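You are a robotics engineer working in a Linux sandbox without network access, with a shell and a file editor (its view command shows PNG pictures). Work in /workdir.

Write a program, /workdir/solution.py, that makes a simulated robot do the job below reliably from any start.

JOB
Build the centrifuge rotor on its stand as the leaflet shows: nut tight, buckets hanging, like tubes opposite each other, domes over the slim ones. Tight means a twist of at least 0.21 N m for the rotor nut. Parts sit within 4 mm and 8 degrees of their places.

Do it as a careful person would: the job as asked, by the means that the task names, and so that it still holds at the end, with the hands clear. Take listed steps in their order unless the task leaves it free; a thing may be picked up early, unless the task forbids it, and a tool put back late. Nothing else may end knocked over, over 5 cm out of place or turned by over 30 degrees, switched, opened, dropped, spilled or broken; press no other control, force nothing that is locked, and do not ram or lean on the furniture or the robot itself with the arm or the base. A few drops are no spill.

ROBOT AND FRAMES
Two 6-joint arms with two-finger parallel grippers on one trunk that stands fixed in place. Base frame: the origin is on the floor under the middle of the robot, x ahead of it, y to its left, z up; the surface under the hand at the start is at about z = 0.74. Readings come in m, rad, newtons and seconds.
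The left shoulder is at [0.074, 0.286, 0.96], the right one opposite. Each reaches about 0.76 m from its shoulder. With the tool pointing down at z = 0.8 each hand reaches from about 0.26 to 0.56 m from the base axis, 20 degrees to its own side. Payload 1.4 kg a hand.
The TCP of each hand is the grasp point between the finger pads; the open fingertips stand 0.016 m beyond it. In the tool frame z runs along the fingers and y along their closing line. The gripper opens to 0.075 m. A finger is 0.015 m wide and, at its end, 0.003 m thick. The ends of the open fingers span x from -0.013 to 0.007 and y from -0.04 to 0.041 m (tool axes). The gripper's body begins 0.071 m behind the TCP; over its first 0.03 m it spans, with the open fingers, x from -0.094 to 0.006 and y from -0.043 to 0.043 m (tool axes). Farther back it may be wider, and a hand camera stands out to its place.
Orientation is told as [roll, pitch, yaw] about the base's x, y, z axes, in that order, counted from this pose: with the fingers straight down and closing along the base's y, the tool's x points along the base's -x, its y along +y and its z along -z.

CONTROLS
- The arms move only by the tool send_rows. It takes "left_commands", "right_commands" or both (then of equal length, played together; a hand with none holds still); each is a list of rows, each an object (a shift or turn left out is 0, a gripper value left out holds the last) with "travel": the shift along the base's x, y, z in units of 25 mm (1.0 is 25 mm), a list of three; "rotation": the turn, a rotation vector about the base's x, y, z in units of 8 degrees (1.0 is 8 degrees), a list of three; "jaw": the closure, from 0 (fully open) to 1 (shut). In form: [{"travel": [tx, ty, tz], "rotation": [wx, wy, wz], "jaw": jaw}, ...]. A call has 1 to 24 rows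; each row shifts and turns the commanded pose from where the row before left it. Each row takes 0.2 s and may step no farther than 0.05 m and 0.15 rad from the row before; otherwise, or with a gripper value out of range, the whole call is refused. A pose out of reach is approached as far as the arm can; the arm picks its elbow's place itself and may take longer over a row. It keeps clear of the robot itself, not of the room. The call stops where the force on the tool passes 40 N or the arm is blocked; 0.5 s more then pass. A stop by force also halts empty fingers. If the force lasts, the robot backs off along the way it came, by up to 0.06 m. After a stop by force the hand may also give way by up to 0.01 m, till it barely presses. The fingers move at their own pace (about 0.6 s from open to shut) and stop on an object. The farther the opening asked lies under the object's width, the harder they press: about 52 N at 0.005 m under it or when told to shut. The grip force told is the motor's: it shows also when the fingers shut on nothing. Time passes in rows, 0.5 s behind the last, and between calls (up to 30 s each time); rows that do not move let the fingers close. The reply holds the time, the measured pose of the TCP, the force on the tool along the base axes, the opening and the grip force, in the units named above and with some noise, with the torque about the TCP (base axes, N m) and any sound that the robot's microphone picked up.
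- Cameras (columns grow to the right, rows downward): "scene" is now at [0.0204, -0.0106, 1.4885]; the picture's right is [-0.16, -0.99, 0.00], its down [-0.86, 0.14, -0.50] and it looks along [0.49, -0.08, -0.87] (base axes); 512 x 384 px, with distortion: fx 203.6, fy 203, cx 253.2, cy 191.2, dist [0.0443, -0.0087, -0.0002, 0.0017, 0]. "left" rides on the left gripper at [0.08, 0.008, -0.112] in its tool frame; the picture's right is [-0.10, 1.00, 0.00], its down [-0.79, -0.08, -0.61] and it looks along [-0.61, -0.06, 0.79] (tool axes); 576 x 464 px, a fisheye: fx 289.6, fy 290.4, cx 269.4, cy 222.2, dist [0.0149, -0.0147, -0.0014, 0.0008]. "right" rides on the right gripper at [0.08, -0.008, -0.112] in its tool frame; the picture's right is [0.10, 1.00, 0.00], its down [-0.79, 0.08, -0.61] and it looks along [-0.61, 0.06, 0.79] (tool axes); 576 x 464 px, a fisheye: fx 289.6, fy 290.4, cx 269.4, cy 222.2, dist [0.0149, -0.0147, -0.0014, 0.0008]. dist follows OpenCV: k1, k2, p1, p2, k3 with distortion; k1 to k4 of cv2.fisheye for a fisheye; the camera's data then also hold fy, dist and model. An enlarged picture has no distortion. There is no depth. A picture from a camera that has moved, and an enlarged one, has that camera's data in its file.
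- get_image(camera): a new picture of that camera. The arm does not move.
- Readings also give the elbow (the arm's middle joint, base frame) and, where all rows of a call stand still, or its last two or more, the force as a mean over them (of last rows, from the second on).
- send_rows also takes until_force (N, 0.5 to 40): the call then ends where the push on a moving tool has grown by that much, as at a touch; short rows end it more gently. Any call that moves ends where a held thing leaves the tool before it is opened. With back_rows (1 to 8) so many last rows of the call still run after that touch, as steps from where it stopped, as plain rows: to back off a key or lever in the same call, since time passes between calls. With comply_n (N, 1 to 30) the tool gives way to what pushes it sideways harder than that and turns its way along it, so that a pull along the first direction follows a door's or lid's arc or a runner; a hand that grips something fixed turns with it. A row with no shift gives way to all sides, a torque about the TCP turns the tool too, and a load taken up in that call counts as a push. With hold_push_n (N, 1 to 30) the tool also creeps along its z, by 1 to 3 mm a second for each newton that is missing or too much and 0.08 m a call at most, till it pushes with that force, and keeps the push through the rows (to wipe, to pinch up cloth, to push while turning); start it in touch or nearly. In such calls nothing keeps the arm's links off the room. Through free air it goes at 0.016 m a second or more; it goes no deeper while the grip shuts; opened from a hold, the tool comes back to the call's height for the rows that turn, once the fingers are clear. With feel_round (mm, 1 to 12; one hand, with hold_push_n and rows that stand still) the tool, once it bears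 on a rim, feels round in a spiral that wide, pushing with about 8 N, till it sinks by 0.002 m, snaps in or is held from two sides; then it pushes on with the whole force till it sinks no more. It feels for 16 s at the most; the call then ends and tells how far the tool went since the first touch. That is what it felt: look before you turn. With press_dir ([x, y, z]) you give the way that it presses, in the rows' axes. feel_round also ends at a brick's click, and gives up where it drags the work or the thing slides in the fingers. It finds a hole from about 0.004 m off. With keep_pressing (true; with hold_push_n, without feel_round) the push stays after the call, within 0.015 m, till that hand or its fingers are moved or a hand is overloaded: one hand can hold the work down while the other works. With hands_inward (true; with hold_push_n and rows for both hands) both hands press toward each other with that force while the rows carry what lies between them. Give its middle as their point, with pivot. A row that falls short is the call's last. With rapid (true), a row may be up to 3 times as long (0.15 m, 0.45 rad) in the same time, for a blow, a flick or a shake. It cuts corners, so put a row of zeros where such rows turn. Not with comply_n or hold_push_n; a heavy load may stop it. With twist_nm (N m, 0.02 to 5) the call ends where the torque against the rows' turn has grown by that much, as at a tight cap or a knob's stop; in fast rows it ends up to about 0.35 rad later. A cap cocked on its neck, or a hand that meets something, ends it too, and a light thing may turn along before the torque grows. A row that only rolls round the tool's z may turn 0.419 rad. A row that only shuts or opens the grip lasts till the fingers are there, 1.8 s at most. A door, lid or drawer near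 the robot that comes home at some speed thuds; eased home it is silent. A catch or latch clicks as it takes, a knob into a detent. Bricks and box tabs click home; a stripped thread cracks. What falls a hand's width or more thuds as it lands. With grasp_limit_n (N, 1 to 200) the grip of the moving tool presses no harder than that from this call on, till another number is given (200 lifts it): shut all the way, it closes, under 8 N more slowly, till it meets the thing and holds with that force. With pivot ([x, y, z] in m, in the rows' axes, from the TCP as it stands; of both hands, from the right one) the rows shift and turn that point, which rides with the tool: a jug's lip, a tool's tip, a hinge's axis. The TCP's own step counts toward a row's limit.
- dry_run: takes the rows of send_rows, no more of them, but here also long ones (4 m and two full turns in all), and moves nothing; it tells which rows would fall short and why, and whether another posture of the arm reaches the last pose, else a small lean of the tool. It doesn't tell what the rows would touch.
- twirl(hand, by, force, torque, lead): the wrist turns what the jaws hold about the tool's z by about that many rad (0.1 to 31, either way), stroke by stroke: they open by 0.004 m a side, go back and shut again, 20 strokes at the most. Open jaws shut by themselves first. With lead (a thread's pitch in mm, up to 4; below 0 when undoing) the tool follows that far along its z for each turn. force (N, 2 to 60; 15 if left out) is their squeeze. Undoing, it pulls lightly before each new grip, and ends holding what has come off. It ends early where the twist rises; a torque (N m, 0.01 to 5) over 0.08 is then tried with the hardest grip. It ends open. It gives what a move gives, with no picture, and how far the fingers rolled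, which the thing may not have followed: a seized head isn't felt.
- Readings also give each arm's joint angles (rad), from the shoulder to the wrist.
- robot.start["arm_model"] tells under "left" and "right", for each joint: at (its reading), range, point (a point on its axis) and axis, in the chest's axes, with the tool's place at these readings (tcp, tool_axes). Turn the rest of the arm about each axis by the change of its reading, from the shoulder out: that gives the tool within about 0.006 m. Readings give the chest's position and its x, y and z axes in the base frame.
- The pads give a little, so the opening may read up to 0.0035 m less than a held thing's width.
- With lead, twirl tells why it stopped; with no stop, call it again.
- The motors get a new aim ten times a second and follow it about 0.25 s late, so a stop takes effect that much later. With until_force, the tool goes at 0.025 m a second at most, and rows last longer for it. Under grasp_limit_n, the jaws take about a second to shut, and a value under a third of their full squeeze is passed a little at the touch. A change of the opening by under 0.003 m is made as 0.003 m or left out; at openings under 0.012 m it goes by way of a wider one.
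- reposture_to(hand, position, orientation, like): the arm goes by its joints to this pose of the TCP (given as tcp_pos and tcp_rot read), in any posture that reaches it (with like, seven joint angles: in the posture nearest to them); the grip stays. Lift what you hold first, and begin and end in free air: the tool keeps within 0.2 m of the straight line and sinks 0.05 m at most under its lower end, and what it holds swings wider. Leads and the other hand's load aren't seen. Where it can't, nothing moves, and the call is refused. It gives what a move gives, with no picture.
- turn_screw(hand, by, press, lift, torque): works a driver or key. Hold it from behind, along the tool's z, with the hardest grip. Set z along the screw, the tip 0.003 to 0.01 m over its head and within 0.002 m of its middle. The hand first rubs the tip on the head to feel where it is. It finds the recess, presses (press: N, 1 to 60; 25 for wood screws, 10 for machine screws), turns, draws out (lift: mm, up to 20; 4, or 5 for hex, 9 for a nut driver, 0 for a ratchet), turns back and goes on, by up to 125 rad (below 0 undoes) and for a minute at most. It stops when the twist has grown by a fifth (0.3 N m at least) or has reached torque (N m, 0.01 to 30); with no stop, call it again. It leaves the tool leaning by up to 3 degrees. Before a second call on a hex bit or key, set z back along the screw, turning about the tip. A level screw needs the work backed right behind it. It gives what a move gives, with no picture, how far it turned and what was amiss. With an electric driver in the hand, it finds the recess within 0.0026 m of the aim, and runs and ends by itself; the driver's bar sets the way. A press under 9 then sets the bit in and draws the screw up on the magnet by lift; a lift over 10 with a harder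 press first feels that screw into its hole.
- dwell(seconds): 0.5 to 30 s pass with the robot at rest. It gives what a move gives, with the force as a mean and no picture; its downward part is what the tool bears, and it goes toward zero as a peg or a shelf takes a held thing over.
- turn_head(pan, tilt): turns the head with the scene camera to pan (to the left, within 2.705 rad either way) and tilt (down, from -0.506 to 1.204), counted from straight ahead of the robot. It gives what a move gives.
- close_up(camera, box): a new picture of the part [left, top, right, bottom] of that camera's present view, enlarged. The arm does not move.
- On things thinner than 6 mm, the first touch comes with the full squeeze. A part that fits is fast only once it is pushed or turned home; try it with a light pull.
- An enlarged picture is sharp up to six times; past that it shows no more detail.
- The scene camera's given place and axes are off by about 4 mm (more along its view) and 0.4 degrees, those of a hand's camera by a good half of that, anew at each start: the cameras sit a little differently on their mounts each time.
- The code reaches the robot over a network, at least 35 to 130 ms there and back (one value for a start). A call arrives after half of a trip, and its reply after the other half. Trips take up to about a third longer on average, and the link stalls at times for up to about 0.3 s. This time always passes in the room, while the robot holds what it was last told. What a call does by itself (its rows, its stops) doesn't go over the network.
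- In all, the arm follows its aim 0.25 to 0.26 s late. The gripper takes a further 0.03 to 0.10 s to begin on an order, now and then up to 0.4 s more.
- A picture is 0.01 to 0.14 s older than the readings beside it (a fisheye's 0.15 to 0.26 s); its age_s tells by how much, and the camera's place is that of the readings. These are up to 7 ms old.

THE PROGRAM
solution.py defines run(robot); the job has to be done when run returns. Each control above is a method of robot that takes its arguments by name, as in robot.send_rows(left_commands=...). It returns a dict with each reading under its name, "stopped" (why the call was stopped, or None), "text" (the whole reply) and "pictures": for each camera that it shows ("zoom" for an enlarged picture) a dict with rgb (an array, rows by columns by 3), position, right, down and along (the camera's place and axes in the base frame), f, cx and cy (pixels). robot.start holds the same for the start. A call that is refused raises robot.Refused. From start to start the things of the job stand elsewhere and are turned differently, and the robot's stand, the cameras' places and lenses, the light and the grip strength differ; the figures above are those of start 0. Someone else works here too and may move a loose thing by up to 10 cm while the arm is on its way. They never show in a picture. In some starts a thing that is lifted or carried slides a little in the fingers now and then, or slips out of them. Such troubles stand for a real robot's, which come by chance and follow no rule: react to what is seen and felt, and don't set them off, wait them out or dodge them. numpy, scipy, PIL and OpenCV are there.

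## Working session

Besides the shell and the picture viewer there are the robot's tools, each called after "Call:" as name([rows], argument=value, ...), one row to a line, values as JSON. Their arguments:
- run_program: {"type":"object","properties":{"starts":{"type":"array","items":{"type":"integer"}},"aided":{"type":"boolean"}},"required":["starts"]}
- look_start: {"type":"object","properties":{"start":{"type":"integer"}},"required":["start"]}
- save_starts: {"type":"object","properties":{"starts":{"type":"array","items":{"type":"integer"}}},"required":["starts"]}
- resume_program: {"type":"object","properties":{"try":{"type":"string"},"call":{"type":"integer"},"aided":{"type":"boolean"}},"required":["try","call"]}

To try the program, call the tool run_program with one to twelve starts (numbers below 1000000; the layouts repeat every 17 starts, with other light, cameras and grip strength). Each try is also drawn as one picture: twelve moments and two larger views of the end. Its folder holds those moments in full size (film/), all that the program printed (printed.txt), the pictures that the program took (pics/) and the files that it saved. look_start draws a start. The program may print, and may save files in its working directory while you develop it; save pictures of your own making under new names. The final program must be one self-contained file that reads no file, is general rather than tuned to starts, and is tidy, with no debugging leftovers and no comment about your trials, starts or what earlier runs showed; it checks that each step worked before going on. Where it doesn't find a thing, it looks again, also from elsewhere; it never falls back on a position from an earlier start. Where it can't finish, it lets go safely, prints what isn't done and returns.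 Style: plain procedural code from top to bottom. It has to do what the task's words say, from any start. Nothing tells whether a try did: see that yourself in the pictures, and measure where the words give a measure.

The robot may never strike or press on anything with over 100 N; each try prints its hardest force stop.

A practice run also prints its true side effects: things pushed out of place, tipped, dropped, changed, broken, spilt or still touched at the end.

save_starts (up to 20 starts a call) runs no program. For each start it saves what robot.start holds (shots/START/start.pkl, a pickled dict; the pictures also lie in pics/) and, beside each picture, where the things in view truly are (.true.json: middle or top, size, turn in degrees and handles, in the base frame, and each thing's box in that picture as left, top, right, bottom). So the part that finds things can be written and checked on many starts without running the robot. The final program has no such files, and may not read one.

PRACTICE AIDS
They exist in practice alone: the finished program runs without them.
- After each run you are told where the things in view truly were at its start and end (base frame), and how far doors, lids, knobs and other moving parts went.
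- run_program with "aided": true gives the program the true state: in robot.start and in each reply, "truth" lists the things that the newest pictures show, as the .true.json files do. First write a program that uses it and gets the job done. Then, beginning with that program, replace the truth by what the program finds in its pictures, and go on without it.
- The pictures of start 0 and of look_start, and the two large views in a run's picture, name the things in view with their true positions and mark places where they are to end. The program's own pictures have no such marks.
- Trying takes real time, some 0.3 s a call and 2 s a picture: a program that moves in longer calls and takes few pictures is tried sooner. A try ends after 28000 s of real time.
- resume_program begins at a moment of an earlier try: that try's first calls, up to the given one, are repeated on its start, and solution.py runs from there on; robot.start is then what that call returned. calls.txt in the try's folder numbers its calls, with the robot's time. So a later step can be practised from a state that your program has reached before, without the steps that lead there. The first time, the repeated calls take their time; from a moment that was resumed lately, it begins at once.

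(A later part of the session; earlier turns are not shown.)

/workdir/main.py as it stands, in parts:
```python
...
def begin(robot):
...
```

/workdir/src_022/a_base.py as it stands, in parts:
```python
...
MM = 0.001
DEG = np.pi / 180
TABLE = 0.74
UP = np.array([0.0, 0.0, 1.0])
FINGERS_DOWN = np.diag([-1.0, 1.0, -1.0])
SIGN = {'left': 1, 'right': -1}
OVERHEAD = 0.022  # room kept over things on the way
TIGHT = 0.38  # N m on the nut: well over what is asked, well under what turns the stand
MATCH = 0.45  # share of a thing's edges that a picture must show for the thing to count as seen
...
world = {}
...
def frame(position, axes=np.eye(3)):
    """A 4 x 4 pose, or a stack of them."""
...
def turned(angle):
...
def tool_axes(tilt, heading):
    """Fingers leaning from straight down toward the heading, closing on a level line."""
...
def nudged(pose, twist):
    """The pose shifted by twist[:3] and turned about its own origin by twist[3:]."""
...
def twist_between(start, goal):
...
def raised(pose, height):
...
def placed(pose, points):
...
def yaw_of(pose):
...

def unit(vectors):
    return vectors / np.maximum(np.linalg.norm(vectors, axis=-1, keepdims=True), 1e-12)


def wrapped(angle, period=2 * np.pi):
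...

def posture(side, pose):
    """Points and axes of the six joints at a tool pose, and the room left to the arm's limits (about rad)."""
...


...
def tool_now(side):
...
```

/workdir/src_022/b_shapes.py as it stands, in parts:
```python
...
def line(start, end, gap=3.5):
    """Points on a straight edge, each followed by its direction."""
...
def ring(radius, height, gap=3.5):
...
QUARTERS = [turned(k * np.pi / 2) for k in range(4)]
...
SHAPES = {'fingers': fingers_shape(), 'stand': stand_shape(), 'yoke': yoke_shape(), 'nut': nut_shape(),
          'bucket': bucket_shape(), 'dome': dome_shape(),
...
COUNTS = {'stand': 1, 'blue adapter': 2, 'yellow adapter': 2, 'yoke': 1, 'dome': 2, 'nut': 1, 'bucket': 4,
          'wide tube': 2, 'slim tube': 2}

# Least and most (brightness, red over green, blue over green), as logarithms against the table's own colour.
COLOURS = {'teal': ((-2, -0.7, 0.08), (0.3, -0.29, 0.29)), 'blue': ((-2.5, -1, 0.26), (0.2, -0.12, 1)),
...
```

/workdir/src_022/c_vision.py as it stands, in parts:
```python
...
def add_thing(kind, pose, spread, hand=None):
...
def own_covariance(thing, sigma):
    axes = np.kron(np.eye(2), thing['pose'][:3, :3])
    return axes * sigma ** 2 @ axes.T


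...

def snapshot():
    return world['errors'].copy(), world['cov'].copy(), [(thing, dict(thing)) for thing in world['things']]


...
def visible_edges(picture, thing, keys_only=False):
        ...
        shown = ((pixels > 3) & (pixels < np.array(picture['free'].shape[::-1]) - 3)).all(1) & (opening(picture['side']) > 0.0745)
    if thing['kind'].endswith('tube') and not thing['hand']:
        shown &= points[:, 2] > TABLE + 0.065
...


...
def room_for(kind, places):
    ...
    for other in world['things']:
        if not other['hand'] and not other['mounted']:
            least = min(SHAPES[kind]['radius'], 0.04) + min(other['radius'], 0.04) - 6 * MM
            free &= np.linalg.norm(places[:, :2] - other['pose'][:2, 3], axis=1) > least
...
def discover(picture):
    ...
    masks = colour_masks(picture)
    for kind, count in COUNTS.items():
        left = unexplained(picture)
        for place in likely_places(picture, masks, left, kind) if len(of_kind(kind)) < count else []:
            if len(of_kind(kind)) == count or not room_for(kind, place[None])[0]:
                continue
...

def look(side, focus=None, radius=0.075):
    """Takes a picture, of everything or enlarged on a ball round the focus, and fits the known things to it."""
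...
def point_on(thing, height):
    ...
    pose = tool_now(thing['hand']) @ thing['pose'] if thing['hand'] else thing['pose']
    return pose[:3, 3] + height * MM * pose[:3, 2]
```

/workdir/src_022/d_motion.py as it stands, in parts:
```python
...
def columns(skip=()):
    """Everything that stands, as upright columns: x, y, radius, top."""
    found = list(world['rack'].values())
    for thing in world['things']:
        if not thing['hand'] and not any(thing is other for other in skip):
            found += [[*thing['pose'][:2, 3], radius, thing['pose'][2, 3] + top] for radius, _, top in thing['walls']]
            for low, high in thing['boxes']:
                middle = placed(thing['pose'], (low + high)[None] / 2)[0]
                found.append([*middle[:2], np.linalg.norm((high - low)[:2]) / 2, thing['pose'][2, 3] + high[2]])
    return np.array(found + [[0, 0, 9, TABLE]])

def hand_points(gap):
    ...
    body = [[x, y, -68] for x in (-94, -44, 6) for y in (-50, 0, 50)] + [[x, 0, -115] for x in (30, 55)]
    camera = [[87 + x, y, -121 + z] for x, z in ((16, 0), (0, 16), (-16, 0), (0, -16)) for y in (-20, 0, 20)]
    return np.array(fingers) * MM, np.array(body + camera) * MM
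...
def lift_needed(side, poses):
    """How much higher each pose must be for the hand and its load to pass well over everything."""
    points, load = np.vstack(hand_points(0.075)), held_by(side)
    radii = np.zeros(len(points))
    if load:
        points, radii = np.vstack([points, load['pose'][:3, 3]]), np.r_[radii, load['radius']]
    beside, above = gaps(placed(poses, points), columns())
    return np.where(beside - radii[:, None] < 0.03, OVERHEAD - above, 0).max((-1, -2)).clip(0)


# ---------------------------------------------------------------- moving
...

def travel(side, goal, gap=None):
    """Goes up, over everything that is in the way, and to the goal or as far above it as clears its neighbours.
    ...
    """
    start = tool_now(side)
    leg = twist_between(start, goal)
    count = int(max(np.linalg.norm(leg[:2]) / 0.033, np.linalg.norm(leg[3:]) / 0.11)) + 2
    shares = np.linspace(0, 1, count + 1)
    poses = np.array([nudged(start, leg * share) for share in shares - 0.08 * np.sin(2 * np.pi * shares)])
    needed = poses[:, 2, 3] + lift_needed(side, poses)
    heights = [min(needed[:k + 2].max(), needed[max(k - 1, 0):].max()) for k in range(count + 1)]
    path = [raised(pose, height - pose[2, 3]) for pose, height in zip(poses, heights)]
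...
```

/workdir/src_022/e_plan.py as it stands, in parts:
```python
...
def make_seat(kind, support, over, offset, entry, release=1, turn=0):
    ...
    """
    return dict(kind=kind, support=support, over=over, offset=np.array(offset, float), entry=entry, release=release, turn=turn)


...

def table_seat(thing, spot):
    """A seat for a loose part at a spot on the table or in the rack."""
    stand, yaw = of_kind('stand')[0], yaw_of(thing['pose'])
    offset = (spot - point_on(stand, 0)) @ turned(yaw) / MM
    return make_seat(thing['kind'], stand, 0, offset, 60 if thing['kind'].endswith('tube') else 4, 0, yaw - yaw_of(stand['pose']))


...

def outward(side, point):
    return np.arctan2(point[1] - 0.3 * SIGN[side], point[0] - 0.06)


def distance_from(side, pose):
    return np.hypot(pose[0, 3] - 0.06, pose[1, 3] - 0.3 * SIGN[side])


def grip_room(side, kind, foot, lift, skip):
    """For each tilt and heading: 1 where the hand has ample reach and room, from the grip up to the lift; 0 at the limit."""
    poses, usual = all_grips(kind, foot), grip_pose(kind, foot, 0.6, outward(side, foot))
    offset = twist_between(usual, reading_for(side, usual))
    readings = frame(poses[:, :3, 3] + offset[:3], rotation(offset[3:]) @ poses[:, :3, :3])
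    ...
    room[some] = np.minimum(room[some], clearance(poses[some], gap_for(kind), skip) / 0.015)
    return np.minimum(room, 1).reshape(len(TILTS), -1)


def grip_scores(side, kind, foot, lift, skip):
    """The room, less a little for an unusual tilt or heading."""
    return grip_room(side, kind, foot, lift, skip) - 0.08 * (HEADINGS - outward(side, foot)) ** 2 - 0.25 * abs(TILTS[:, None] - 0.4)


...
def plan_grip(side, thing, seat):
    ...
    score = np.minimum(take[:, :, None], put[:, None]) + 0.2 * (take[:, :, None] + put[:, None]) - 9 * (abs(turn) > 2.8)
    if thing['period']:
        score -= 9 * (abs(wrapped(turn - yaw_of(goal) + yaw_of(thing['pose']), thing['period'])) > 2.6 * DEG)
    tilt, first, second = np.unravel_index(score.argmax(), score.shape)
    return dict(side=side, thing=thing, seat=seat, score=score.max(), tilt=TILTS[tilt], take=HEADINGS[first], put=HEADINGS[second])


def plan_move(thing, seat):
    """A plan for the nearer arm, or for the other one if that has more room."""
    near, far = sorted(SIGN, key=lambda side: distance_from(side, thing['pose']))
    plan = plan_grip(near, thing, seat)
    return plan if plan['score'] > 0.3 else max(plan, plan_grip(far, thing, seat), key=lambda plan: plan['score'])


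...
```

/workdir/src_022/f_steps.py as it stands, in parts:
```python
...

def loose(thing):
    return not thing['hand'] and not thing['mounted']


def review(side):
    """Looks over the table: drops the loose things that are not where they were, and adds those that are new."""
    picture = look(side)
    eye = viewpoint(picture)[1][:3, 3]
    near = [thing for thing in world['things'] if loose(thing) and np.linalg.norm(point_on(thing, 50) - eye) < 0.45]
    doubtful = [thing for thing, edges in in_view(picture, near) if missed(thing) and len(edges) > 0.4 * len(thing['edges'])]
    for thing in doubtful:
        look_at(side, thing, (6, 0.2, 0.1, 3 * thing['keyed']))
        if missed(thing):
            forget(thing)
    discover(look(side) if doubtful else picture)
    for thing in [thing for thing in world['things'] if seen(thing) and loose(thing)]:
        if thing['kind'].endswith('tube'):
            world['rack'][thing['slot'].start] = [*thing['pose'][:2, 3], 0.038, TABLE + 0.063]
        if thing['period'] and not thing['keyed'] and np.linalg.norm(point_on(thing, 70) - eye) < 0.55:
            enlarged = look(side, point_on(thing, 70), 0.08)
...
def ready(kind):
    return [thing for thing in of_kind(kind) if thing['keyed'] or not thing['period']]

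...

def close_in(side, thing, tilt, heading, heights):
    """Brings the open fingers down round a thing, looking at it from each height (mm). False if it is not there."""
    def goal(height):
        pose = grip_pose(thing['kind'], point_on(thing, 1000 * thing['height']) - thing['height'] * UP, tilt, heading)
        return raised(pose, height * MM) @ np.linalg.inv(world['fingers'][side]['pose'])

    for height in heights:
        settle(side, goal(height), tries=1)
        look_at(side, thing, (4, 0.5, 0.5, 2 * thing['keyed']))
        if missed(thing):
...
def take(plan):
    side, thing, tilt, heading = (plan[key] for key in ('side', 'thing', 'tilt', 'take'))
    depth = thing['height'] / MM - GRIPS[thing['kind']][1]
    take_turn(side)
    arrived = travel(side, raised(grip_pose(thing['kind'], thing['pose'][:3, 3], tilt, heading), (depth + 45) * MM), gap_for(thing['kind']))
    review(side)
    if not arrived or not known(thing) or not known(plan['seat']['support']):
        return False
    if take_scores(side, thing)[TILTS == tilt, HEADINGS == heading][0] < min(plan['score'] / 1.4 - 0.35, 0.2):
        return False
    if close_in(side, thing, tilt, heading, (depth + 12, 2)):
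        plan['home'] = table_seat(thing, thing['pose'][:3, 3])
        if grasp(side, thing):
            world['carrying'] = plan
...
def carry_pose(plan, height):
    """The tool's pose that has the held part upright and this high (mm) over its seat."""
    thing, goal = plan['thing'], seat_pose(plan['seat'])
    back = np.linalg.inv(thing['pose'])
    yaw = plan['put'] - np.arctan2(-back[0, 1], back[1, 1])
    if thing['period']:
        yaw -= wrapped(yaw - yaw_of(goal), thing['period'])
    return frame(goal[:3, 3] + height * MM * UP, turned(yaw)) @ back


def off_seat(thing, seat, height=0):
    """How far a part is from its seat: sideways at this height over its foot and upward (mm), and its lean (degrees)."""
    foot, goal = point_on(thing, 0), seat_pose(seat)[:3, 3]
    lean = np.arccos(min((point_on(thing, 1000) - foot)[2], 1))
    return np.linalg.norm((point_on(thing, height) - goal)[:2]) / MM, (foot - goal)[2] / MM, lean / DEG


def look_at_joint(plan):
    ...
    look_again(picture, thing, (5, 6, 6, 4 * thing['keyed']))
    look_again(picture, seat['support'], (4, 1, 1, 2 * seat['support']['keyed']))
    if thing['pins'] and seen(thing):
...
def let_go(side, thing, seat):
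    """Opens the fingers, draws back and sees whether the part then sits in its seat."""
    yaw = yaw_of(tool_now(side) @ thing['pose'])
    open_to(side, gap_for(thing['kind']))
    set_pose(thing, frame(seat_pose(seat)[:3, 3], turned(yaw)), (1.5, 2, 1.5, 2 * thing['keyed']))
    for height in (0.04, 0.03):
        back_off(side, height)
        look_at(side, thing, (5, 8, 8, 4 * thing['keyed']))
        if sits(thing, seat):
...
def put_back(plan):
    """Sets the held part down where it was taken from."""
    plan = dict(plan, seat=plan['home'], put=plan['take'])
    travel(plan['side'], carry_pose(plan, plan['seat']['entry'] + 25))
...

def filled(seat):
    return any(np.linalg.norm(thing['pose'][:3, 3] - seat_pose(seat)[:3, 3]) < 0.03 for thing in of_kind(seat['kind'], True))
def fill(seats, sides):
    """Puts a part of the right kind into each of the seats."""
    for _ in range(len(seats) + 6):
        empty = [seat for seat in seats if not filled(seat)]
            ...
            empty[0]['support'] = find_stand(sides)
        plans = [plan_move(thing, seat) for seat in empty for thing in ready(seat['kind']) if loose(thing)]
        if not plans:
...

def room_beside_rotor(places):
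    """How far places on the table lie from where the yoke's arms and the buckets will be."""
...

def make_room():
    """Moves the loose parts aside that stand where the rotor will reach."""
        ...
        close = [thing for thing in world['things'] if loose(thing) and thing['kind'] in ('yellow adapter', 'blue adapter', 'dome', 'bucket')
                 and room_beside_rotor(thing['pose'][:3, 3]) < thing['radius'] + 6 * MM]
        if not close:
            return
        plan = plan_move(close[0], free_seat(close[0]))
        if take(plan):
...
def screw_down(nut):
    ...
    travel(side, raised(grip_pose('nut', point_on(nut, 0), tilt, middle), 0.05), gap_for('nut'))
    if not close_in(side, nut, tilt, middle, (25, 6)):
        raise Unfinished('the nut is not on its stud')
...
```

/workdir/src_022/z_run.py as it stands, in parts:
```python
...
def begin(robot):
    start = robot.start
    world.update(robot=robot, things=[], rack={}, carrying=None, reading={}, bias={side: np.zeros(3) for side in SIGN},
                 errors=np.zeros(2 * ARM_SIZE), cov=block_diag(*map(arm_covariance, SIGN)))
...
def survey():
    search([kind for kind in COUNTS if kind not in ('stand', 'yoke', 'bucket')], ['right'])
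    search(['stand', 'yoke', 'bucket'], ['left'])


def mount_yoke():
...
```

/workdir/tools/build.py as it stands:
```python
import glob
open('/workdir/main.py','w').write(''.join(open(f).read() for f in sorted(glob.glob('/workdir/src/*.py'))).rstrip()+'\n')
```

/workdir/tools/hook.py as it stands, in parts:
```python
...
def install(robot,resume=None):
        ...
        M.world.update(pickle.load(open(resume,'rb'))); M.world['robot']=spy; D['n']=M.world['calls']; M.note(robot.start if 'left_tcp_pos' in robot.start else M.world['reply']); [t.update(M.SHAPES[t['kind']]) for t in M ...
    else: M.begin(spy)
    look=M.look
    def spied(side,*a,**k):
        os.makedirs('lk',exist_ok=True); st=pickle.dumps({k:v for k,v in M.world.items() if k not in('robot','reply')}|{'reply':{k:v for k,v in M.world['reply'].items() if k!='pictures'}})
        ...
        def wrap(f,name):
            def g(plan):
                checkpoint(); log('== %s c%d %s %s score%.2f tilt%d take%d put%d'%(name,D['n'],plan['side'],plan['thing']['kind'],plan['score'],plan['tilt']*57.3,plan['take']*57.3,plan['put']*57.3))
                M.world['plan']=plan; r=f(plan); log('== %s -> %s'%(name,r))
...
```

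View /workdir/view/a.png

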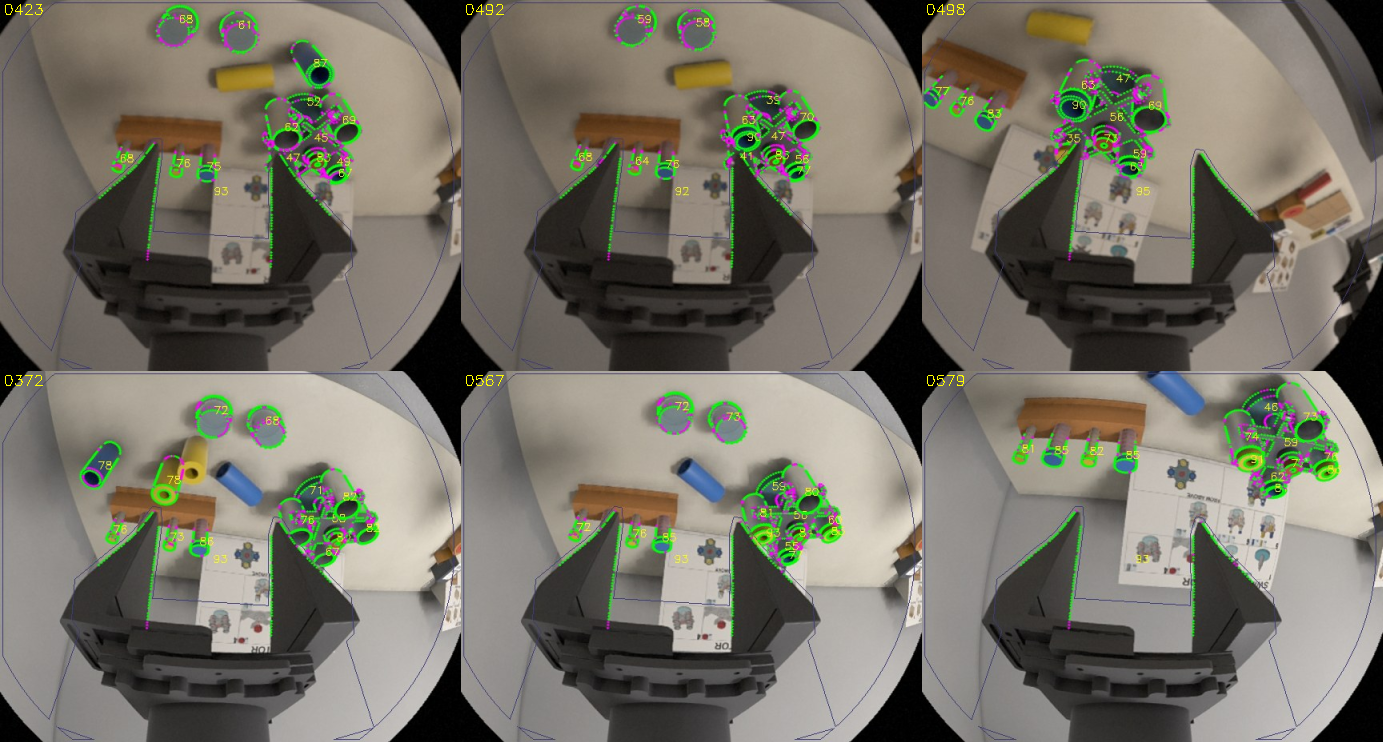

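```bash
cd /workdir; cat > /tmp/ed1.py <<'EOF'
import re
def sub(f,a,b,n=1):
    s=open('/workdir/src/'+f).read(); assert s.count(a)>=1,(f,a); assert n==0 or s.count(a)==n,(f,a,s.count(a)); open('/workdir/src/'+f,'w').write(s.replace(a,b))
# ---- base
sub('a_base.py',"FINGERS_DOWN = np.diag([-1.0, 1.0, -1.0])\n","FINGERS_DOWN = np.diag([-1.0, 1.0, -1.0])\nON_ITS_SIDE = np.array([[0.0, 0, 1], [0, 1, 0], [-1, 0, 0]])  # the axes of a part that lies with its top along x\n")
sub('a_base.py',"def unit(vectors):","""def heading_of(pose):
    \"\"\"The heading of a tool pose, told by its closing line.\"\"\"
    return np.arctan2(-pose[0, 1], pose[1, 1])


def unit(vectors):""")
# ---- vision
sub('c_vision.py',"    axes = np.kron(np.eye(2), thing['pose'][:3, :3])\n","    axes = np.kron(np.eye(2), thing['pose'][:3, :3] if thing['hand'] else np.eye(3))\n")
sub('c_vision.py',"def snapshot():","""def loose(thing):
    return not thing['hand'] and not thing['mounted']


def lying(thing):
    return not thing['hand'] and abs(thing['pose'][2, 2]) < 0.5


def snapshot():""")
sub('c_vision.py',"    if thing['kind'].endswith('tube') and not thing['hand']:","    if thing['kind'].endswith('tube') and not thing['hand'] and not lying(thing):")
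sub('c_vision.py',"""        if not other['hand'] and not other['mounted']:
""","""        if loose(other) and not lying(other):
""")
sub('c_vision.py',"def look(side, focus=None","""def colour_spots(picture, kind):
    \"\"\"Places at the height of a lying part's axis where its colour shows on no known thing, the best first.\"\"\"
    part, camera = SHAPES[kind], viewpoint(picture)[1]
    grid = np.stack(np.meshgrid(np.arange(0.2, 0.7, 0.004), np.arange(-0.64, 0.55, 0.004), [TABLE + part['radius']]), -1)[:, :, 0]
    mask = colour_masks(picture)[part['marks'][0][0]] * unexplained(picture)
    share = cv2.GaussianBlur(lookup(mask, project(picture, camera, grid)), (0, 0), 0.6 * part['radius'] / 0.004)
    share[np.linalg.norm(grid - camera[:3, 3], axis=2) > 0.45] = 0
    best = []
    while len(best) < 3 and share.max() > 0.3:
        best.append(grid.reshape(-1, 3)[share.argmax()])
        share[np.linalg.norm(grid - best[-1], axis=2) < 0.05] = 0
    return best


def ways_to_rest(kind, eye, spot):
    \"\"\"A part's poses, lying in every direction or standing, at which the eye sees its colour at the spot.\"\"\"
    height = SHAPES[kind]['marks'][0][1][:, 2].mean()
    level = frame(spot, turned(np.arange(16) * np.pi / 8) @ ON_ITS_SIDE) @ frame(-height * UP)
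    foot = spot + (eye - spot) * (TABLE + height - spot[2]) / (eye - spot)[2] - height * UP
    return [*level] if kind.endswith('tube') else [*level, frame(foot)]


def identify(picture, kind, poses, spread):
    \"\"\"Tries a part in each of the poses and keeps the one with the most edges in its favour, if that fits well.\"\"\"
    before, outcomes = snapshot(), []
    for pose in poses:
        thing = add_thing(kind, pose, spread)
        fit(picture, [thing])
        if (thing['match'] or 0) > MATCH + 0.1:
            outcomes.append(((thing['match'] - 0.5) * len(visible_edges(picture, thing)), snapshot()))
        restore(before)
    restore(max(outcomes + [(12, before)], key=lambda outcome: outcome[0])[1])


def look(side, focus=None""")
open('/workdir/src/c_vision.py','a').write('')
sub('c_vision.py',"""    return pose[:3, 3] + height * MM * pose[:3, 2]
""","""    return pose[:3, 3] + height * MM * pose[:3, 2]


def resting_pose(thing):
    \"\"\"A thing's pose without its turn about its own axis and without a slight lean, kept true at its top.\"\"\"
    axes = turned(np.arctan2(*thing['pose'][1::-1, 2])) @ ON_ITS_SIDE if lying(thing) else np.eye(3)
    return frame(point_on(thing, 1000 * thing['height']) - thing['height'] * axes[:, 2], axes)
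""")
# ---- motion
sub('d_motion.py',"""    found = list(world['rack'].values())
    for thing in world['things']:
        if not thing['hand'] and not any(thing is other for other in skip):
            found += [[*thing['pose'][:2, 3], radius, thing['pose'][2, 3] + top] for radius, _, top in thing['walls']]
            for low, high in thing['boxes']:
                middle = placed(thing['pose'], (low + high)[None] / 2)[0]
                found.append([*middle[:2], np.linalg.norm((high - low)[:2]) / 2, thing['pose'][2, 3] + high[2]])
""","""    found = [[*place[:2], 0.038, TABLE + 0.063] for kind, place in world['homes'].values() if kind.endswith('tube')]
    for thing in world['things']:
        if not thing['hand'] and not any(thing is other for other in skip):
            for radius, foot, top in thing['walls']:
                for x, y, z in placed(thing['pose'], np.outer(np.linspace(top, foot, 5 if lying(thing) else 1), UP)):
                    found.append([x, y, radius, z + radius * lying(thing)])
            for box in thing['boxes']:
                corners = placed(thing['pose'], box)
                found.append([*corners.mean(0)[:2], np.linalg.norm((box[1] - box[0])[:2]) / 2, corners[:, 2].max()])
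""")
sub('d_motion.py','''"""Everything that stands, as upright columns: x, y, radius, top."""''','''"""The rack, the things and the table as upright columns: x, y, radius, top."""''')
sub('d_motion.py',"""    camera = [[87""","""    body += [[x, 0, z] for x in (-94, 6) for z in (-120, -170, -210)]
    camera = [[87""")
sub('d_motion.py',"""    points, load = np.vstack(hand_points(0.075)), held_by(side)
    radii = np.zeros(len(points))
    if load:
        points, radii = np.vstack([points, load['pose'][:3, 3]]), np.r_[radii, load['radius']]
    beside, above = gaps(placed(poses, points), columns())
    return np.where(beside - radii[:, None] < 0.03, OVERHEAD - above, 0).max((-1, -2)).clip(0)
""","""    points, load = np.vstack(hand_points(0.075)), held_by(side)
    if load:
        radii = load['radius'] / MM * np.array([0.2, 0.6, 1])
        rims = [ring(radius, height, 25) for radius in radii for height in (0, load['height'] / MM)]
        points = np.vstack([points, placed(load['pose'], np.vstack(rims)[:, :3])])
    beside, above = gaps(placed(poses, points), columns())
    return np.where(beside < 0.03, OVERHEAD - above, 0).max((-1, -2)).clip(0)
""")
sub('d_motion.py',"""def travel(side, goal, gap=None):""","""def way_between(side, start, goal):
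    \"\"\"Poses from start to goal by the shortest turn, or wrist joint by wrist joint where that leaves more room.\"\"\"
    leg = twist_between(start, goal)
    shares = np.linspace(0, 1, int(max(np.linalg.norm(leg[:2]) / 0.033, np.linalg.norm(leg[3:]) / 0.11)) + 3)
    shares -= 0.08 * np.sin(2 * np.pi * shares)
    direct = np.array([nudged(start, leg * share) for share in shares])
    plane = turned(outward(side, start[:3, 3] + leg[:3] / 2))
    first, last = Rotation.from_matrix(plane.T @ direct[[0, -1], :3, :3] @ FINGERS_DOWN).as_euler('YXZ')
    axes = plane @ Rotation.from_euler('YXZ', first + np.outer(shares, last - first)).as_matrix() @ FINGERS_DOWN
    return max(direct, frame(direct[:, :3, 3], axes), key=lambda poses: min(posture(side, poses)[2].min().round(2), 0.1))


def travel(side, goal, gap=None):""")
sub('d_motion.py',"""    start = tool_now(side)
    leg = twist_between(start, goal)
    count = int(max(np.linalg.norm(leg[:2]) / 0.033, np.linalg.norm(leg[3:]) / 0.11)) + 2
    shares = np.linspace(0, 1, count + 1)
    poses = np.array([nudged(start, leg * share) for share in shares - 0.08 * np.sin(2 * np.pi * shares)])
""","""    poses = way_between(side, tool_now(side), goal)
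""")
sub('d_motion.py',"for k in range(count + 1)]","for k in range(len(poses))]")
# ---- plan
sub('e_plan.py',"""def outward(side, point):
    return np.arctan2(point[1] - 0.3 * SIGN[side], point[0] - 0.06)


def distance_from(side, pose):
    return np.hypot(pose[0, 3] - 0.06, pose[1, 3] - 0.3 * SIGN[side])


""","")
sub('a_base.py',"""def posture(side, pose):""","""def outward(side, point):
    return np.arctan2(point[1] - 0.3 * SIGN[side], point[0] - 0.06)


def distance_from(side, pose):
    return np.hypot(pose[0, 3] - 0.06, pose[1, 3] - 0.3 * SIGN[side])


def posture(side, pose):""")
sub('e_plan.py',"""    return dict(kind=kind, support=support, over=over, offset=np.array(offset, float), entry=entry, release=release, turn=turn)
""","""    return dict(kind=kind, support=support, over=over, offset=np.array(offset, float), entry=entry, release=release, turn=turn,
                period=SHAPES[kind]['period'], lean=np.eye(3))
""")
sub('e_plan.py',"""def table_seat(thing, spot):
    \"\"\"A seat for a loose part at a spot on the table or in the rack.\"\"\"
    stand, yaw = of_kind('stand')[0], yaw_of(thing['pose'])
    offset = (spot - point_on(stand, 0)) @ turned(yaw) / MM
    return make_seat(thing['kind'], stand, 0, offset, 60 if thing['kind'].endswith('tube') else 4, 0, yaw - yaw_of(stand['pose']))
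""","""def table_seat(kind, pose):
    \"\"\"A seat in which a loose part rests with this pose, on the table or in the rack.\"\"\"
    stand, = of_kind('stand')
    offset = (pose[:3, 3] - point_on(stand, 0)) @ turned(yaw_of(stand['pose'])) / MM
    entry = 60 if kind.endswith('tube') and pose[2, 2] > 0.5 else 4
    return dict(make_seat(kind, stand, 0, offset, entry, release=0), period=0, lean=pose[:3, :3])
""")
sub('e_plan.py',"""def grip_room(side, kind, foot, lift, skip):
    \"\"\"For each tilt and heading: 1 where the hand has ample reach and room, from the grip up to the lift; 0 at the limit.\"\"\"
    poses, usual = all_grips(kind, foot), grip_pose(kind, foot, 0.6, outward(side, foot))
    offset""","""def room_at(side, kind, poses, lift, skip):
    \"\"\"For each pose: 1 where the hand has ample reach and room, from there up to the lift; 0 at the limit.\"\"\"
    middle = poses[:, :3, 3].mean(0)
    usual = frame(middle, tool_axes(0.6, outward(side, middle)))
    offset""")
sub('e_plan.py',"""    return np.minimum(room, 1).reshape(len(TILTS), -1)
""","""    return np.minimum(room, 1)


def grip_room(side, kind, foot, lift, skip):
    \"\"\"The room for each tilt and heading round an upright part.\"\"\"
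    return room_at(side, kind, all_grips(kind, foot), lift, skip).reshape(len(TILTS), -1)
""")
sub('e_plan.py',"""    if thing['period']:
        score -= 9 * (abs(wrapped(turn - yaw_of(goal) + yaw_of(thing['pose']), thing['period'])) > 2.6 * DEG)
    tilt, first, second = np.unravel_index(score.argmax(), score.shape)
    return dict(side=side, thing=thing, seat=seat, score=score.max(), tilt=TILTS[tilt], take=HEADINGS[first], put=HEADINGS[second])


def plan_move(thing, seat):
    \"\"\"A plan for the nearer arm, or for the other one if that has more room.\"\"\"
    near, far = sorted(SIGN, key=lambda side: distance_from(side, thing['pose']))
    plan = plan_grip(near, thing, seat)
    return plan if plan['score'] > 0.3 else max(plan, plan_grip(far, thing, seat), key=lambda plan: plan['score'])
""","""    if seat['period']:
        score -= 9 * (abs(wrapped(turn - yaw_of(goal) + yaw_of(thing['pose']), seat['period'])) > 2.6 * DEG)
    tilt, first, second = np.unravel_index(score.argmax(), score.shape)
    grip = grip_pose(thing['kind'], np.zeros(3), TILTS[tilt], HEADINGS[first])
    return dict(side=side, thing=thing, seat=seat, score=score.max(), grip=grip, put=HEADINGS[second])


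def room_beside_rotor(places):
    \"\"\"How far places on the table lie from where the yoke's arms and the buckets will be.\"\"\"
    ends = placed(of_kind('stand')[0]['pose'], np.array(QUARTERS)[:, :, 0] * 0.072)
    return np.linalg.norm(places[..., None, :2] - ends[:, :2], axis=-1).min(-1) - 0.044


def free_spots(thing):
    \"\"\"Spots on the table, between places where parts have stood, and the room round each; the handiest first.\"\"\"
    homes = np.array([[*place[:2], TABLE] for _, place in world['homes'].values()])
    spots = np.vstack([(share * homes + (1 - share) * homes[:, None]).reshape(-1, 3) for share in (0, 0.2, 0.35, 0.5)])
    room = np.minimum(gaps(spots, columns([thing])[:-1])[0].min(1), room_beside_rotor(spots) - 0.015)
    effort = 0.05 * np.linalg.norm(spots - point_on(thing, 0), axis=1) + (spots[:, 0] - 0.5).clip(0)
    order = np.argsort(effort - np.minimum(room, 0.07))
    best = order[np.sort(np.unique(spots[order, :2] // 0.05, axis=0, return_index=True)[1])[:16]]
    return spots[best], room[best]


def empty_holes(kind):
    \"\"\"The places in the rack where tubes of this kind have stood and none stands now.\"\"\"
    tubes = [thing for thing in of_kind(kind) if not lying(thing)]
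    return np.array([place for other, place in world['homes'].values() if other == kind
                     and all(np.linalg.norm(point_on(tube, 0) - place) > 0.02 for tube in tubes)]).reshape(-1, 3)


def side_grips(kind):
    \"\"\"Grips from above on a lying part, in the axes of its resting pose: near its top, and with either side of the hand ahead.\"\"\"
    slants = np.arange(42, 139, 8) * DEG
    along = -0.04 * (slants > np.pi / 2) * (kind == 'bucket')
    grips = frame(np.outer(along, UP) + [6 * MM, 0, 0]) @ grip_pose(kind, np.zeros(3), slants, 0)
    return np.concatenate([grips, grips @ frame([0, 0, 0], turned(np.pi))])


def plan_recovery(side, thing):
    \"\"\"A plan to stand a lying part up, or else to lay it down elsewhere in a direction that allows this.\"\"\"
    kind, grips, now = thing['kind'], side_grips(thing['kind']), resting_pose(thing)
    yaws, (spots, room) = turned(np.arange(24) * 15 * DEG), free_spots(thing)
    feet = empty_holes(kind) if kind.endswith('tube') else spots[room > min(thing['radius'] + 0.025, room.max() - MM)]
    upright = frame(feet[:, None], yaws).reshape(-1, 4, 4)
    spots = spots[room > min(thing['height'] / 2 + 0.015, room.max() - MM)] + thing['radius'] * UP
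    level = frame(spots[:, None], yaws @ ON_ITS_SIDE).reshape(-1, 4, 4) @ frame(-thing['height'] / 2 * UP)
    take, stand, lay = (np.array([room_at(side, kind, poses @ grip, 0.07, [thing]) for grip in grips]) for poses in (now[None], upright, level))
    afterward = np.minimum(lay, stand.max(1, keepdims=True)).max(0)
    goals, put = np.concatenate([upright, level]), np.hstack([stand, np.minimum(lay, afterward)])
    score = np.minimum(take, put) + 0.2 * (take + put) - np.repeat([0, 0.8], [len(upright), len(level)])
    score += 0.03 * (goals[:, :3, :3] * now[:3, :3]).sum((1, 2)) - 0.2 * np.linalg.norm(goals[:, :3, 3] - now[:3, 3], axis=1)
    grip, goal = np.unravel_index(score.argmax(), score.shape)
    return dict(side=side, thing=thing, seat=table_seat(kind, goals[goal]), score=score.max(), grip=grips[grip], put=heading_of(grips[grip]))


def sides_near(thing):
    return sorted(SIGN, key=lambda side: distance_from(side, thing['pose']))


def plan_move(planner, thing, *seat):
    \"\"\"A plan for the nearer arm, or for the other one if that has more room.\"\"\"
    near, far = sides_near(thing)
    plan = planner(near, thing, *seat)
    return plan if plan['score'] > 0.3 else max(plan, planner(far, thing, *seat), key=lambda plan: plan['score'])
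""")
# ---- steps
sub('f_steps.py',"""def loose(thing):
    return not thing['hand'] and not thing['mounted']


""","")
sub('f_steps.py',"""        look_at(side, thing, (6, 0.2, 0.1, 3 * thing['keyed']))
        if missed(thing):
            forget(thing)
    discover(look(side) if doubtful else picture)
    for thing in [thing for thing in world['things'] if seen(thing) and loose(thing)]:
        if thing['kind'].endswith('tube'):
            world['rack'][thing['slot'].start] = [*thing['pose'][:2, 3], 0.038, TABLE + 0.063]
""","""        look_at(side, thing, (6, 0.2, 0.1, 3))
        if missed(thing):
            forget(thing)
    picture = look(side) if doubtful else picture
    spots = [(kind, spot) for kind in TOPPLING if world['surveyed'] and lacking(kind) for spot in colour_spots(picture, kind)]
    for kind, spot in spots:
        if lacking(kind) and gaps(spot, columns()[:-1])[0].min() > 0:
            identify(look(side, spot, 0.12), kind, ways_to_rest(kind, eye, spot), (10, 0.5, 1, 12))
    discover(look(side) if spots else picture)
    for thing in [thing for thing in world['things'] if seen(thing) and loose(thing) and not lying(thing)]:
        world['homes'][thing['slot'].start] = thing['kind'], point_on(thing, 0)
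""")
sub('f_steps.py',"if thing['keyed'] or not thing['period']]","if thing['keyed'] or not thing['period'] or lying(thing)]")
sub('c_vision.py',"def loose(thing):","""def lacking(kind):
    return len(of_kind(kind)) < COUNTS[kind]


def loose(thing):""")
sub('c_vision.py',"    for kind, count in COUNTS.items():\n","    for kind in COUNTS:\n")
sub('c_vision.py',"if len(of_kind(kind)) < count else []","if lacking(kind) else []")
sub('c_vision.py',"if len(of_kind(kind)) == count or not room_for","if not lacking(kind) or not room_for")
sub('b_shapes.py',"""          'wide tube': 2, 'slim tube': 2}
""","""          'wide tube': 2, 'slim tube': 2}
TOPPLING = ['blue adapter', 'yellow adapter', 'dome', 'bucket', 'wide tube', 'slim tube']  # parts that may come to lie on their side
""")
sub('f_steps.py',"""def close_in(side, thing, tilt, heading, heights):""","""def close_in(side, thing, grip, heights):""")
sub('f_steps.py',"""        pose = grip_pose(thing['kind'], point_on(thing, 1000 * thing['height']) - thing['height'] * UP, tilt, heading)
        return raised(pose, height * MM) @ np.linalg.inv(world['fingers'][side]['pose'])
""","""        return raised(resting_pose(thing) @ grip, height * MM) @ np.linalg.inv(world['fingers'][side]['pose'])
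""")
sub('f_steps.py',"(4, 0.5, 0.5, 2 * thing['keyed'])","(4, 0.5, 0.5, 2)")
sub('f_steps.py',"""    side, thing, tilt, heading = (plan[key] for key in ('side', 'thing', 'tilt', 'take'))
    depth = thing['height'] / MM - GRIPS[thing['kind']][1]
    take_turn(side)
    arrived = travel(side, raised(grip_pose(thing['kind'], thing['pose'][:3, 3], tilt, heading), (depth + 45) * MM), gap_for(thing['kind']))
    review(side)
    if not arrived or not known(thing) or not known(plan['seat']['support']):
        return False
    if take_scores(side, thing)[TILTS == tilt, HEADINGS == heading][0] < min(plan['score'] / 1.4 - 0.35, 0.2):
        return False
    if close_in(side, thing, tilt, heading, (depth + 12, 2)):
        plan['home'] = table_seat(thing, thing['pose'][:3, 3])
""","""    side, thing, grip, gap = plan['side'], plan['thing'], plan['grip'], gap_for(plan['thing']['kind'])
    depth = thing['radius'] / MM + 6 if lying(thing) else thing['height'] / MM - GRIPS[thing['kind']][1]
    least = min(clearance(resting_pose(thing) @ grip, gap, [thing]) - 5 * MM, 3 * MM)
    take_turn(side)
    arrived = travel(side, raised(resting_pose(thing) @ grip, (depth + 45) * MM), gap)
    review(side)
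    if not (arrived and known(thing) and known(plan['seat']['support']) and clearance(resting_pose(thing) @ grip, gap, [thing]) > least):
        return False
    if close_in(side, thing, grip, (depth + 12, 2)):
        plan['home'] = table_seat(thing['kind'], resting_pose(thing))
""")
sub('f_steps.py',"""    \"\"\"The tool's pose that has the held part upright and this high (mm) over its seat.\"\"\"
    thing, goal = plan['thing'], seat_pose(plan['seat'])
    back = np.linalg.inv(thing['pose'])
    yaw = plan['put'] - np.arctan2(-back[0, 1], back[1, 1])
    if thing['period']:
        yaw -= wrapped(yaw - yaw_of(goal), thing['period'])
    return frame(goal[:3, 3] + height * MM * UP, turned(yaw)) @ back
""","""    \"\"\"The tool's pose that has the held part as it is to sit, but this high (mm) over its seat.\"\"\"
    seat, goal, back = plan['seat'], seat_pose(plan['seat']), np.linalg.inv(plan['thing']['pose'])
    yaw = plan['put'] - heading_of(back)
    if seat['period']:
        yaw -= wrapped(yaw - yaw_of(goal), seat['period'])
    return frame(goal[:3, 3] + height * MM * UP, seat['lean'] @ turned(yaw)) @ back
""")
sub('f_steps.py',"""    foot, goal = point_on(thing, 0), seat_pose(seat)[:3, 3]
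    lean = np.arccos(min((point_on(thing, 1000) - foot)[2], 1))
    return np.linalg.norm((point_on(thing, height) - goal)[:2]) / MM, (foot - goal)[2] / MM, lean / DEG
""","""    foot, goal, axis = point_on(thing, 0), seat_pose(seat)[:3, 3], seat['lean'][:, 2]
    lean = np.arccos(min((point_on(thing, 1000) - foot) @ axis, 1))
    return np.linalg.norm((point_on(thing, height) - goal - height * MM * axis)[:2]) / MM, (foot - goal)[2] / MM, lean / DEG
""")
sub('f_steps.py',"""    yaw = yaw_of(tool_now(side) @ thing['pose'])
    open_to(side, gap_for(thing['kind']))
    set_pose(thing, frame(seat_pose(seat)[:3, 3], turned(yaw)), (1.5, 2, 1.5, 2 * thing['keyed']))
""","""    yaw = yaw_of(seat['lean'].T @ (tool_now(side) @ thing['pose'])[:3, :3])
    open_to(side, gap_for(thing['kind']))
    set_pose(thing, frame(seat_pose(seat)[:3, 3], seat['lean'] @ turned(yaw)), (1.5, 2, 1.5, 2))
""")
sub('f_steps.py',"(5, 8, 8, 4 * thing['keyed'])","(5, 8, 8, 4)")
sub('f_steps.py',"(4, 1, 1, 2 * seat['support']['keyed'])","(4, 1, 1, 2)")
sub('f_steps.py',"put=plan['take'])","put=heading_of(plan['grip']))")
sub('f_steps.py',"""def filled(seat):""","""def find_top(thing):
    \"\"\"Looks at one end of a lying part to tell its top from its foot.\"\"\"
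    side, pose, middle = sides_near(thing)[0], resting_pose(thing), point_on(thing, 500 * thing['height'])
    slant = wrapped(np.arctan2(*pose[1::-1, 2]) - outward(side, middle), np.pi)
    near_end = middle - turned(outward(side, middle) + slant)[:, 0] * thing['height'] / 2
    take_turn(side)
    travel(side, frame(near_end + 0.08 * UP, tool_axes(0.4, outward(side, middle) + 0.7 * slant)), 0.075)
    picture = look(side, middle, 0.085)
    if thing['match'] is not None:
        forget(thing)
        reverse = resting_pose(thing) @ frame(thing['height'] * UP, np.diag([1, -1, -1]))
        identify(picture, thing['kind'], [resting_pose(thing), reverse], (4, 0.5, 1.5, 4))


def recover(kind):
    \"\"\"Stands a lying part of this kind up, or turns it so that this can be done next.\"\"\"
    find_top(next(filter(lying, of_kind(kind))))
    for thing in list(filter(lying, of_kind(kind)))[-1:]:
        plan = plan_move(plan_recovery, thing)
        if take(plan):
            set_in(plan)


def filled(seat):""")
sub('f_steps.py',"range(len(seats) + 6)","range(len(seats) + 10)")
sub('f_steps.py',"""        plans = [plan_move(thing, seat) for seat""","""        fallen = [seat['kind'] for seat in empty if any(map(lying, of_kind(seat['kind'])))]
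        if fallen:
            recover(fallen[0])
            continue
        plans = [plan_move(plan_grip, thing, seat) for seat""")
s=open('/workdir/src/f_steps.py').read()
a=s.index("def room_beside_rotor"); b=s.index("def make_room")
open('/workdir/src/f_steps.py','w').write(s[:a]+s[b:])
sub('f_steps.py',"""                 and room_beside_rotor(thing""","""                 and not lying(thing) and room_beside_rotor(thing""")
sub('f_steps.py',"plan = plan_move(close[0], free_seat(close[0]))","plan = plan_move(plan_grip, close[0], table_seat(close[0]['kind'], frame(free_spots(close[0])[0][0])))")
sub('f_steps.py',"close_in(side, nut, tilt, middle, (25, 6))","close_in(side, nut, grip_pose('nut', np.zeros(3), tilt, middle), (25, 6))")
sub('z_run.py',"rack={}, carrying=None,","homes={}, surveyed=False, carrying=None,")
sub('z_run.py',"""    search(['stand', 'yoke', 'bucket'], ['left'])
""","""    search(['stand', 'yoke', 'bucket'], ['left'])
    world['surveyed'] = True
""")
EOF
python /tmp/ed1.py && python tools/build.py && python -c "import main" && cp /tmp/ed1.py /tmp/ed_keep.py; head -4 /tmp/ed1.py > /tmp/sub.py; grep -n "rack\|'take'\|'tilt'" src/*.py tools/hook.py tools/stats.py tools/lows.py | cut -c1-160
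```

```text
src/c_vision.py:4:    """Starts to track a thing. Its pose is in the base frame, or in the tool's while a hand has it."""
src/d_motion.py:4:    """The rack, the things and the table as upright columns: x, y, radius, top."""
src/e_plan.py:25:    """A seat in which a loose part rests with this pose, on the table or in the rack."""
src/e_plan.py:115:    """The places in the rack where tubes of this kind have stood and none stands now."""
src/f_steps.py:79:    """Shuts the fingers on a thing and tracks it in the hand from here on."""
tools/hook.py:46:            log('     held %s at %s lean%s yaw%.1f inhand%s %s'%(h['kind'],f1(M.point_on(h,500*h['height'])*1e3),f1(P[:2,2]*57.3),np.degrees(M.
tools/hook.py:50:    for name in ('take','set_in'):
tools/hook.py:53:                checkpoint(); log('== %s c%d %s %s score%.2f tilt%d take%d put%d'%(name,D['n'],plan['side'],plan['thing']['kind'],plan['score']
tools/hook.py:65:        log('   %-14s est %s lean%s yaw %.1f | %s'%(t['kind'],f1(P*1e3),f1(t['pose'][:2,2]*57.3),np.degrees(M.yaw_of(t['pose'])),q and (q['cent
tools/stats.py:8:        if what=='take':
```

```bash
cd /workdir; python - <<'EOF'
s=open('tools/hook.py').read()
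s=s.replace("plan['score'],plan['tilt']*57.3,plan['take']*57.3,plan['put']*57.3))","plan['score'],np.degrees(np.arccos(-plan['grip'][2,2])),M.heading_of(plan['grip'])*57.3,plan['put']*57.3)+(' LYING' if M.lying(plan['thing']) else '')+' seat %s axis %s'%(f1(M.seat_pose(plan['seat'])[:3,3]*1e3),f1(plan['seat']['lean'][:,2])))")
s=s.replace("    else: M.begin(spy)\n","    else: M.begin(spy)\n    if resume: upgrade(os.path.dirname(resume))\n")
open('tools/hook.py','w').write(s)
open('tools/dev.py','a').write('''
def upgrade(ckdir):
    import glob
    if 'homes' in M.world: return
    f=sorted(glob.glob(ckdir+'/*.pkl'),key=lambda f:int(f.split('/')[-1][:-4]))[1]; w=pickle.load(open(f,'rb'))
    M.world['homes']={t['slot'].start:(t['kind'],t['pose'][:3,3]) for t in w['things'] if not t['hand']}; M.world['surveyed']=True
''')
EOF
cat > tools/t_lie.py <<'EOF'
from dev import *
ims=[]
for run,n,kind in (('022_start4',423,'yellow adapter'),('022_start4',498,'yellow adapter'),('022_start4',510,'yellow adapter'),('022_start16',372,'blue adapter'),('022_start16',372,'yellow adapter'),('022_start16',579,'blue adapter')):
    pic,truth=replay(run,n); upgrade('/workdir/runs/%s/ck'%run); M.fit(pic,M.world['things']); eye=M.viewpoint(pic)[1][:3,3]
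    t0=time.time(); spots=M.colour_spots(pic,kind); print(run,n,np.array(spots),[ (q['centre'],q['yaw'],q['tilt']) for q in truth if q['tilt']>30])
    for s in spots:
        if M.lacking(kind) and M.gaps(s,M.columns()[:-1])[0].min()>0:
            M.identify(pic,kind,M.ways_to_rest(kind,eye,s),(10,.5,1,12)); t=M.world['things'][-1]
            print('   ',t['kind'],M.point_on(t,47)*1e3,t['pose'][:3,2],t['match'],'%.1fs'%(time.time()-t0))
    ims.append(overlay(pic))
cv2.imwrite('/workdir/view/a.png',cv2.resize(grid(ims,3),None,fx=.8,fy=.8))
EOF
cd tools; python t_lie.py
```

```text
022_start4 423 [[ 0.39 -0.23  0.76]
 [ 0.41 -0.28  0.76]
 [ 0.38 -0.18  0.76]] [([0.39, -0.227, 0.761], -165.0, 90)]
    yellow adapter [ 393.85 -230.92  760.84] [-0.28  0.96 -0.01] 0.74 0.5s
022_start4 498 [[ 0.39 -0.23  0.76]
 [ 0.41 -0.28  0.76]
 [ 0.37 -0.18  0.76]] [([0.39, -0.227, 0.761], -165.0, 90)]
    yellow adapter [ 393.73 -230.97  759.57] [-0.26  0.97 -0.03] 0.8110236220472441 0.5s
022_start4 510 [[ 0.39 -0.23  0.76]
 [ 0.41 -0.28  0.76]
 [ 0.38 -0.18  0.76]] [([0.39, -0.227, 0.761], -165.0, 90)]
    yellow adapter [ 391.97 -229.13  760.47] [ 0.29 -0.96 -0.01] 0.86 0.5s
022_start16 372 [[ 0.46 -0.24  0.76]] [([0.479, -0.212, 0.761], -36.0, 90)]
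    blue adapter [ 471.75 -219.42  760.73] [-0.61 -0.79 -0.01] 0.8970588235294118 0.5s
022_start16 372 [[ 0.42 -0.31  0.76]] [([0.479, -0.212, 0.761], -36.0, 90)]
    yellow adapter [ 404.2  -309.14  787.02] [-0.    0.01  1.  ] 0.9426229508196722 0.5s
022_start16 579 [[ 0.48 -0.22  0.76]
 [ 0.51 -0.18  0.76]
 [ 0.45 -0.26  0.76]] [([0.479, -0.212, 0.761], -36.0, 90)]
    blue adapter [ 472.03 -220.16  760.35] [-0.61 -0.79 -0.01] 0.8977272727272727 0.5s
```

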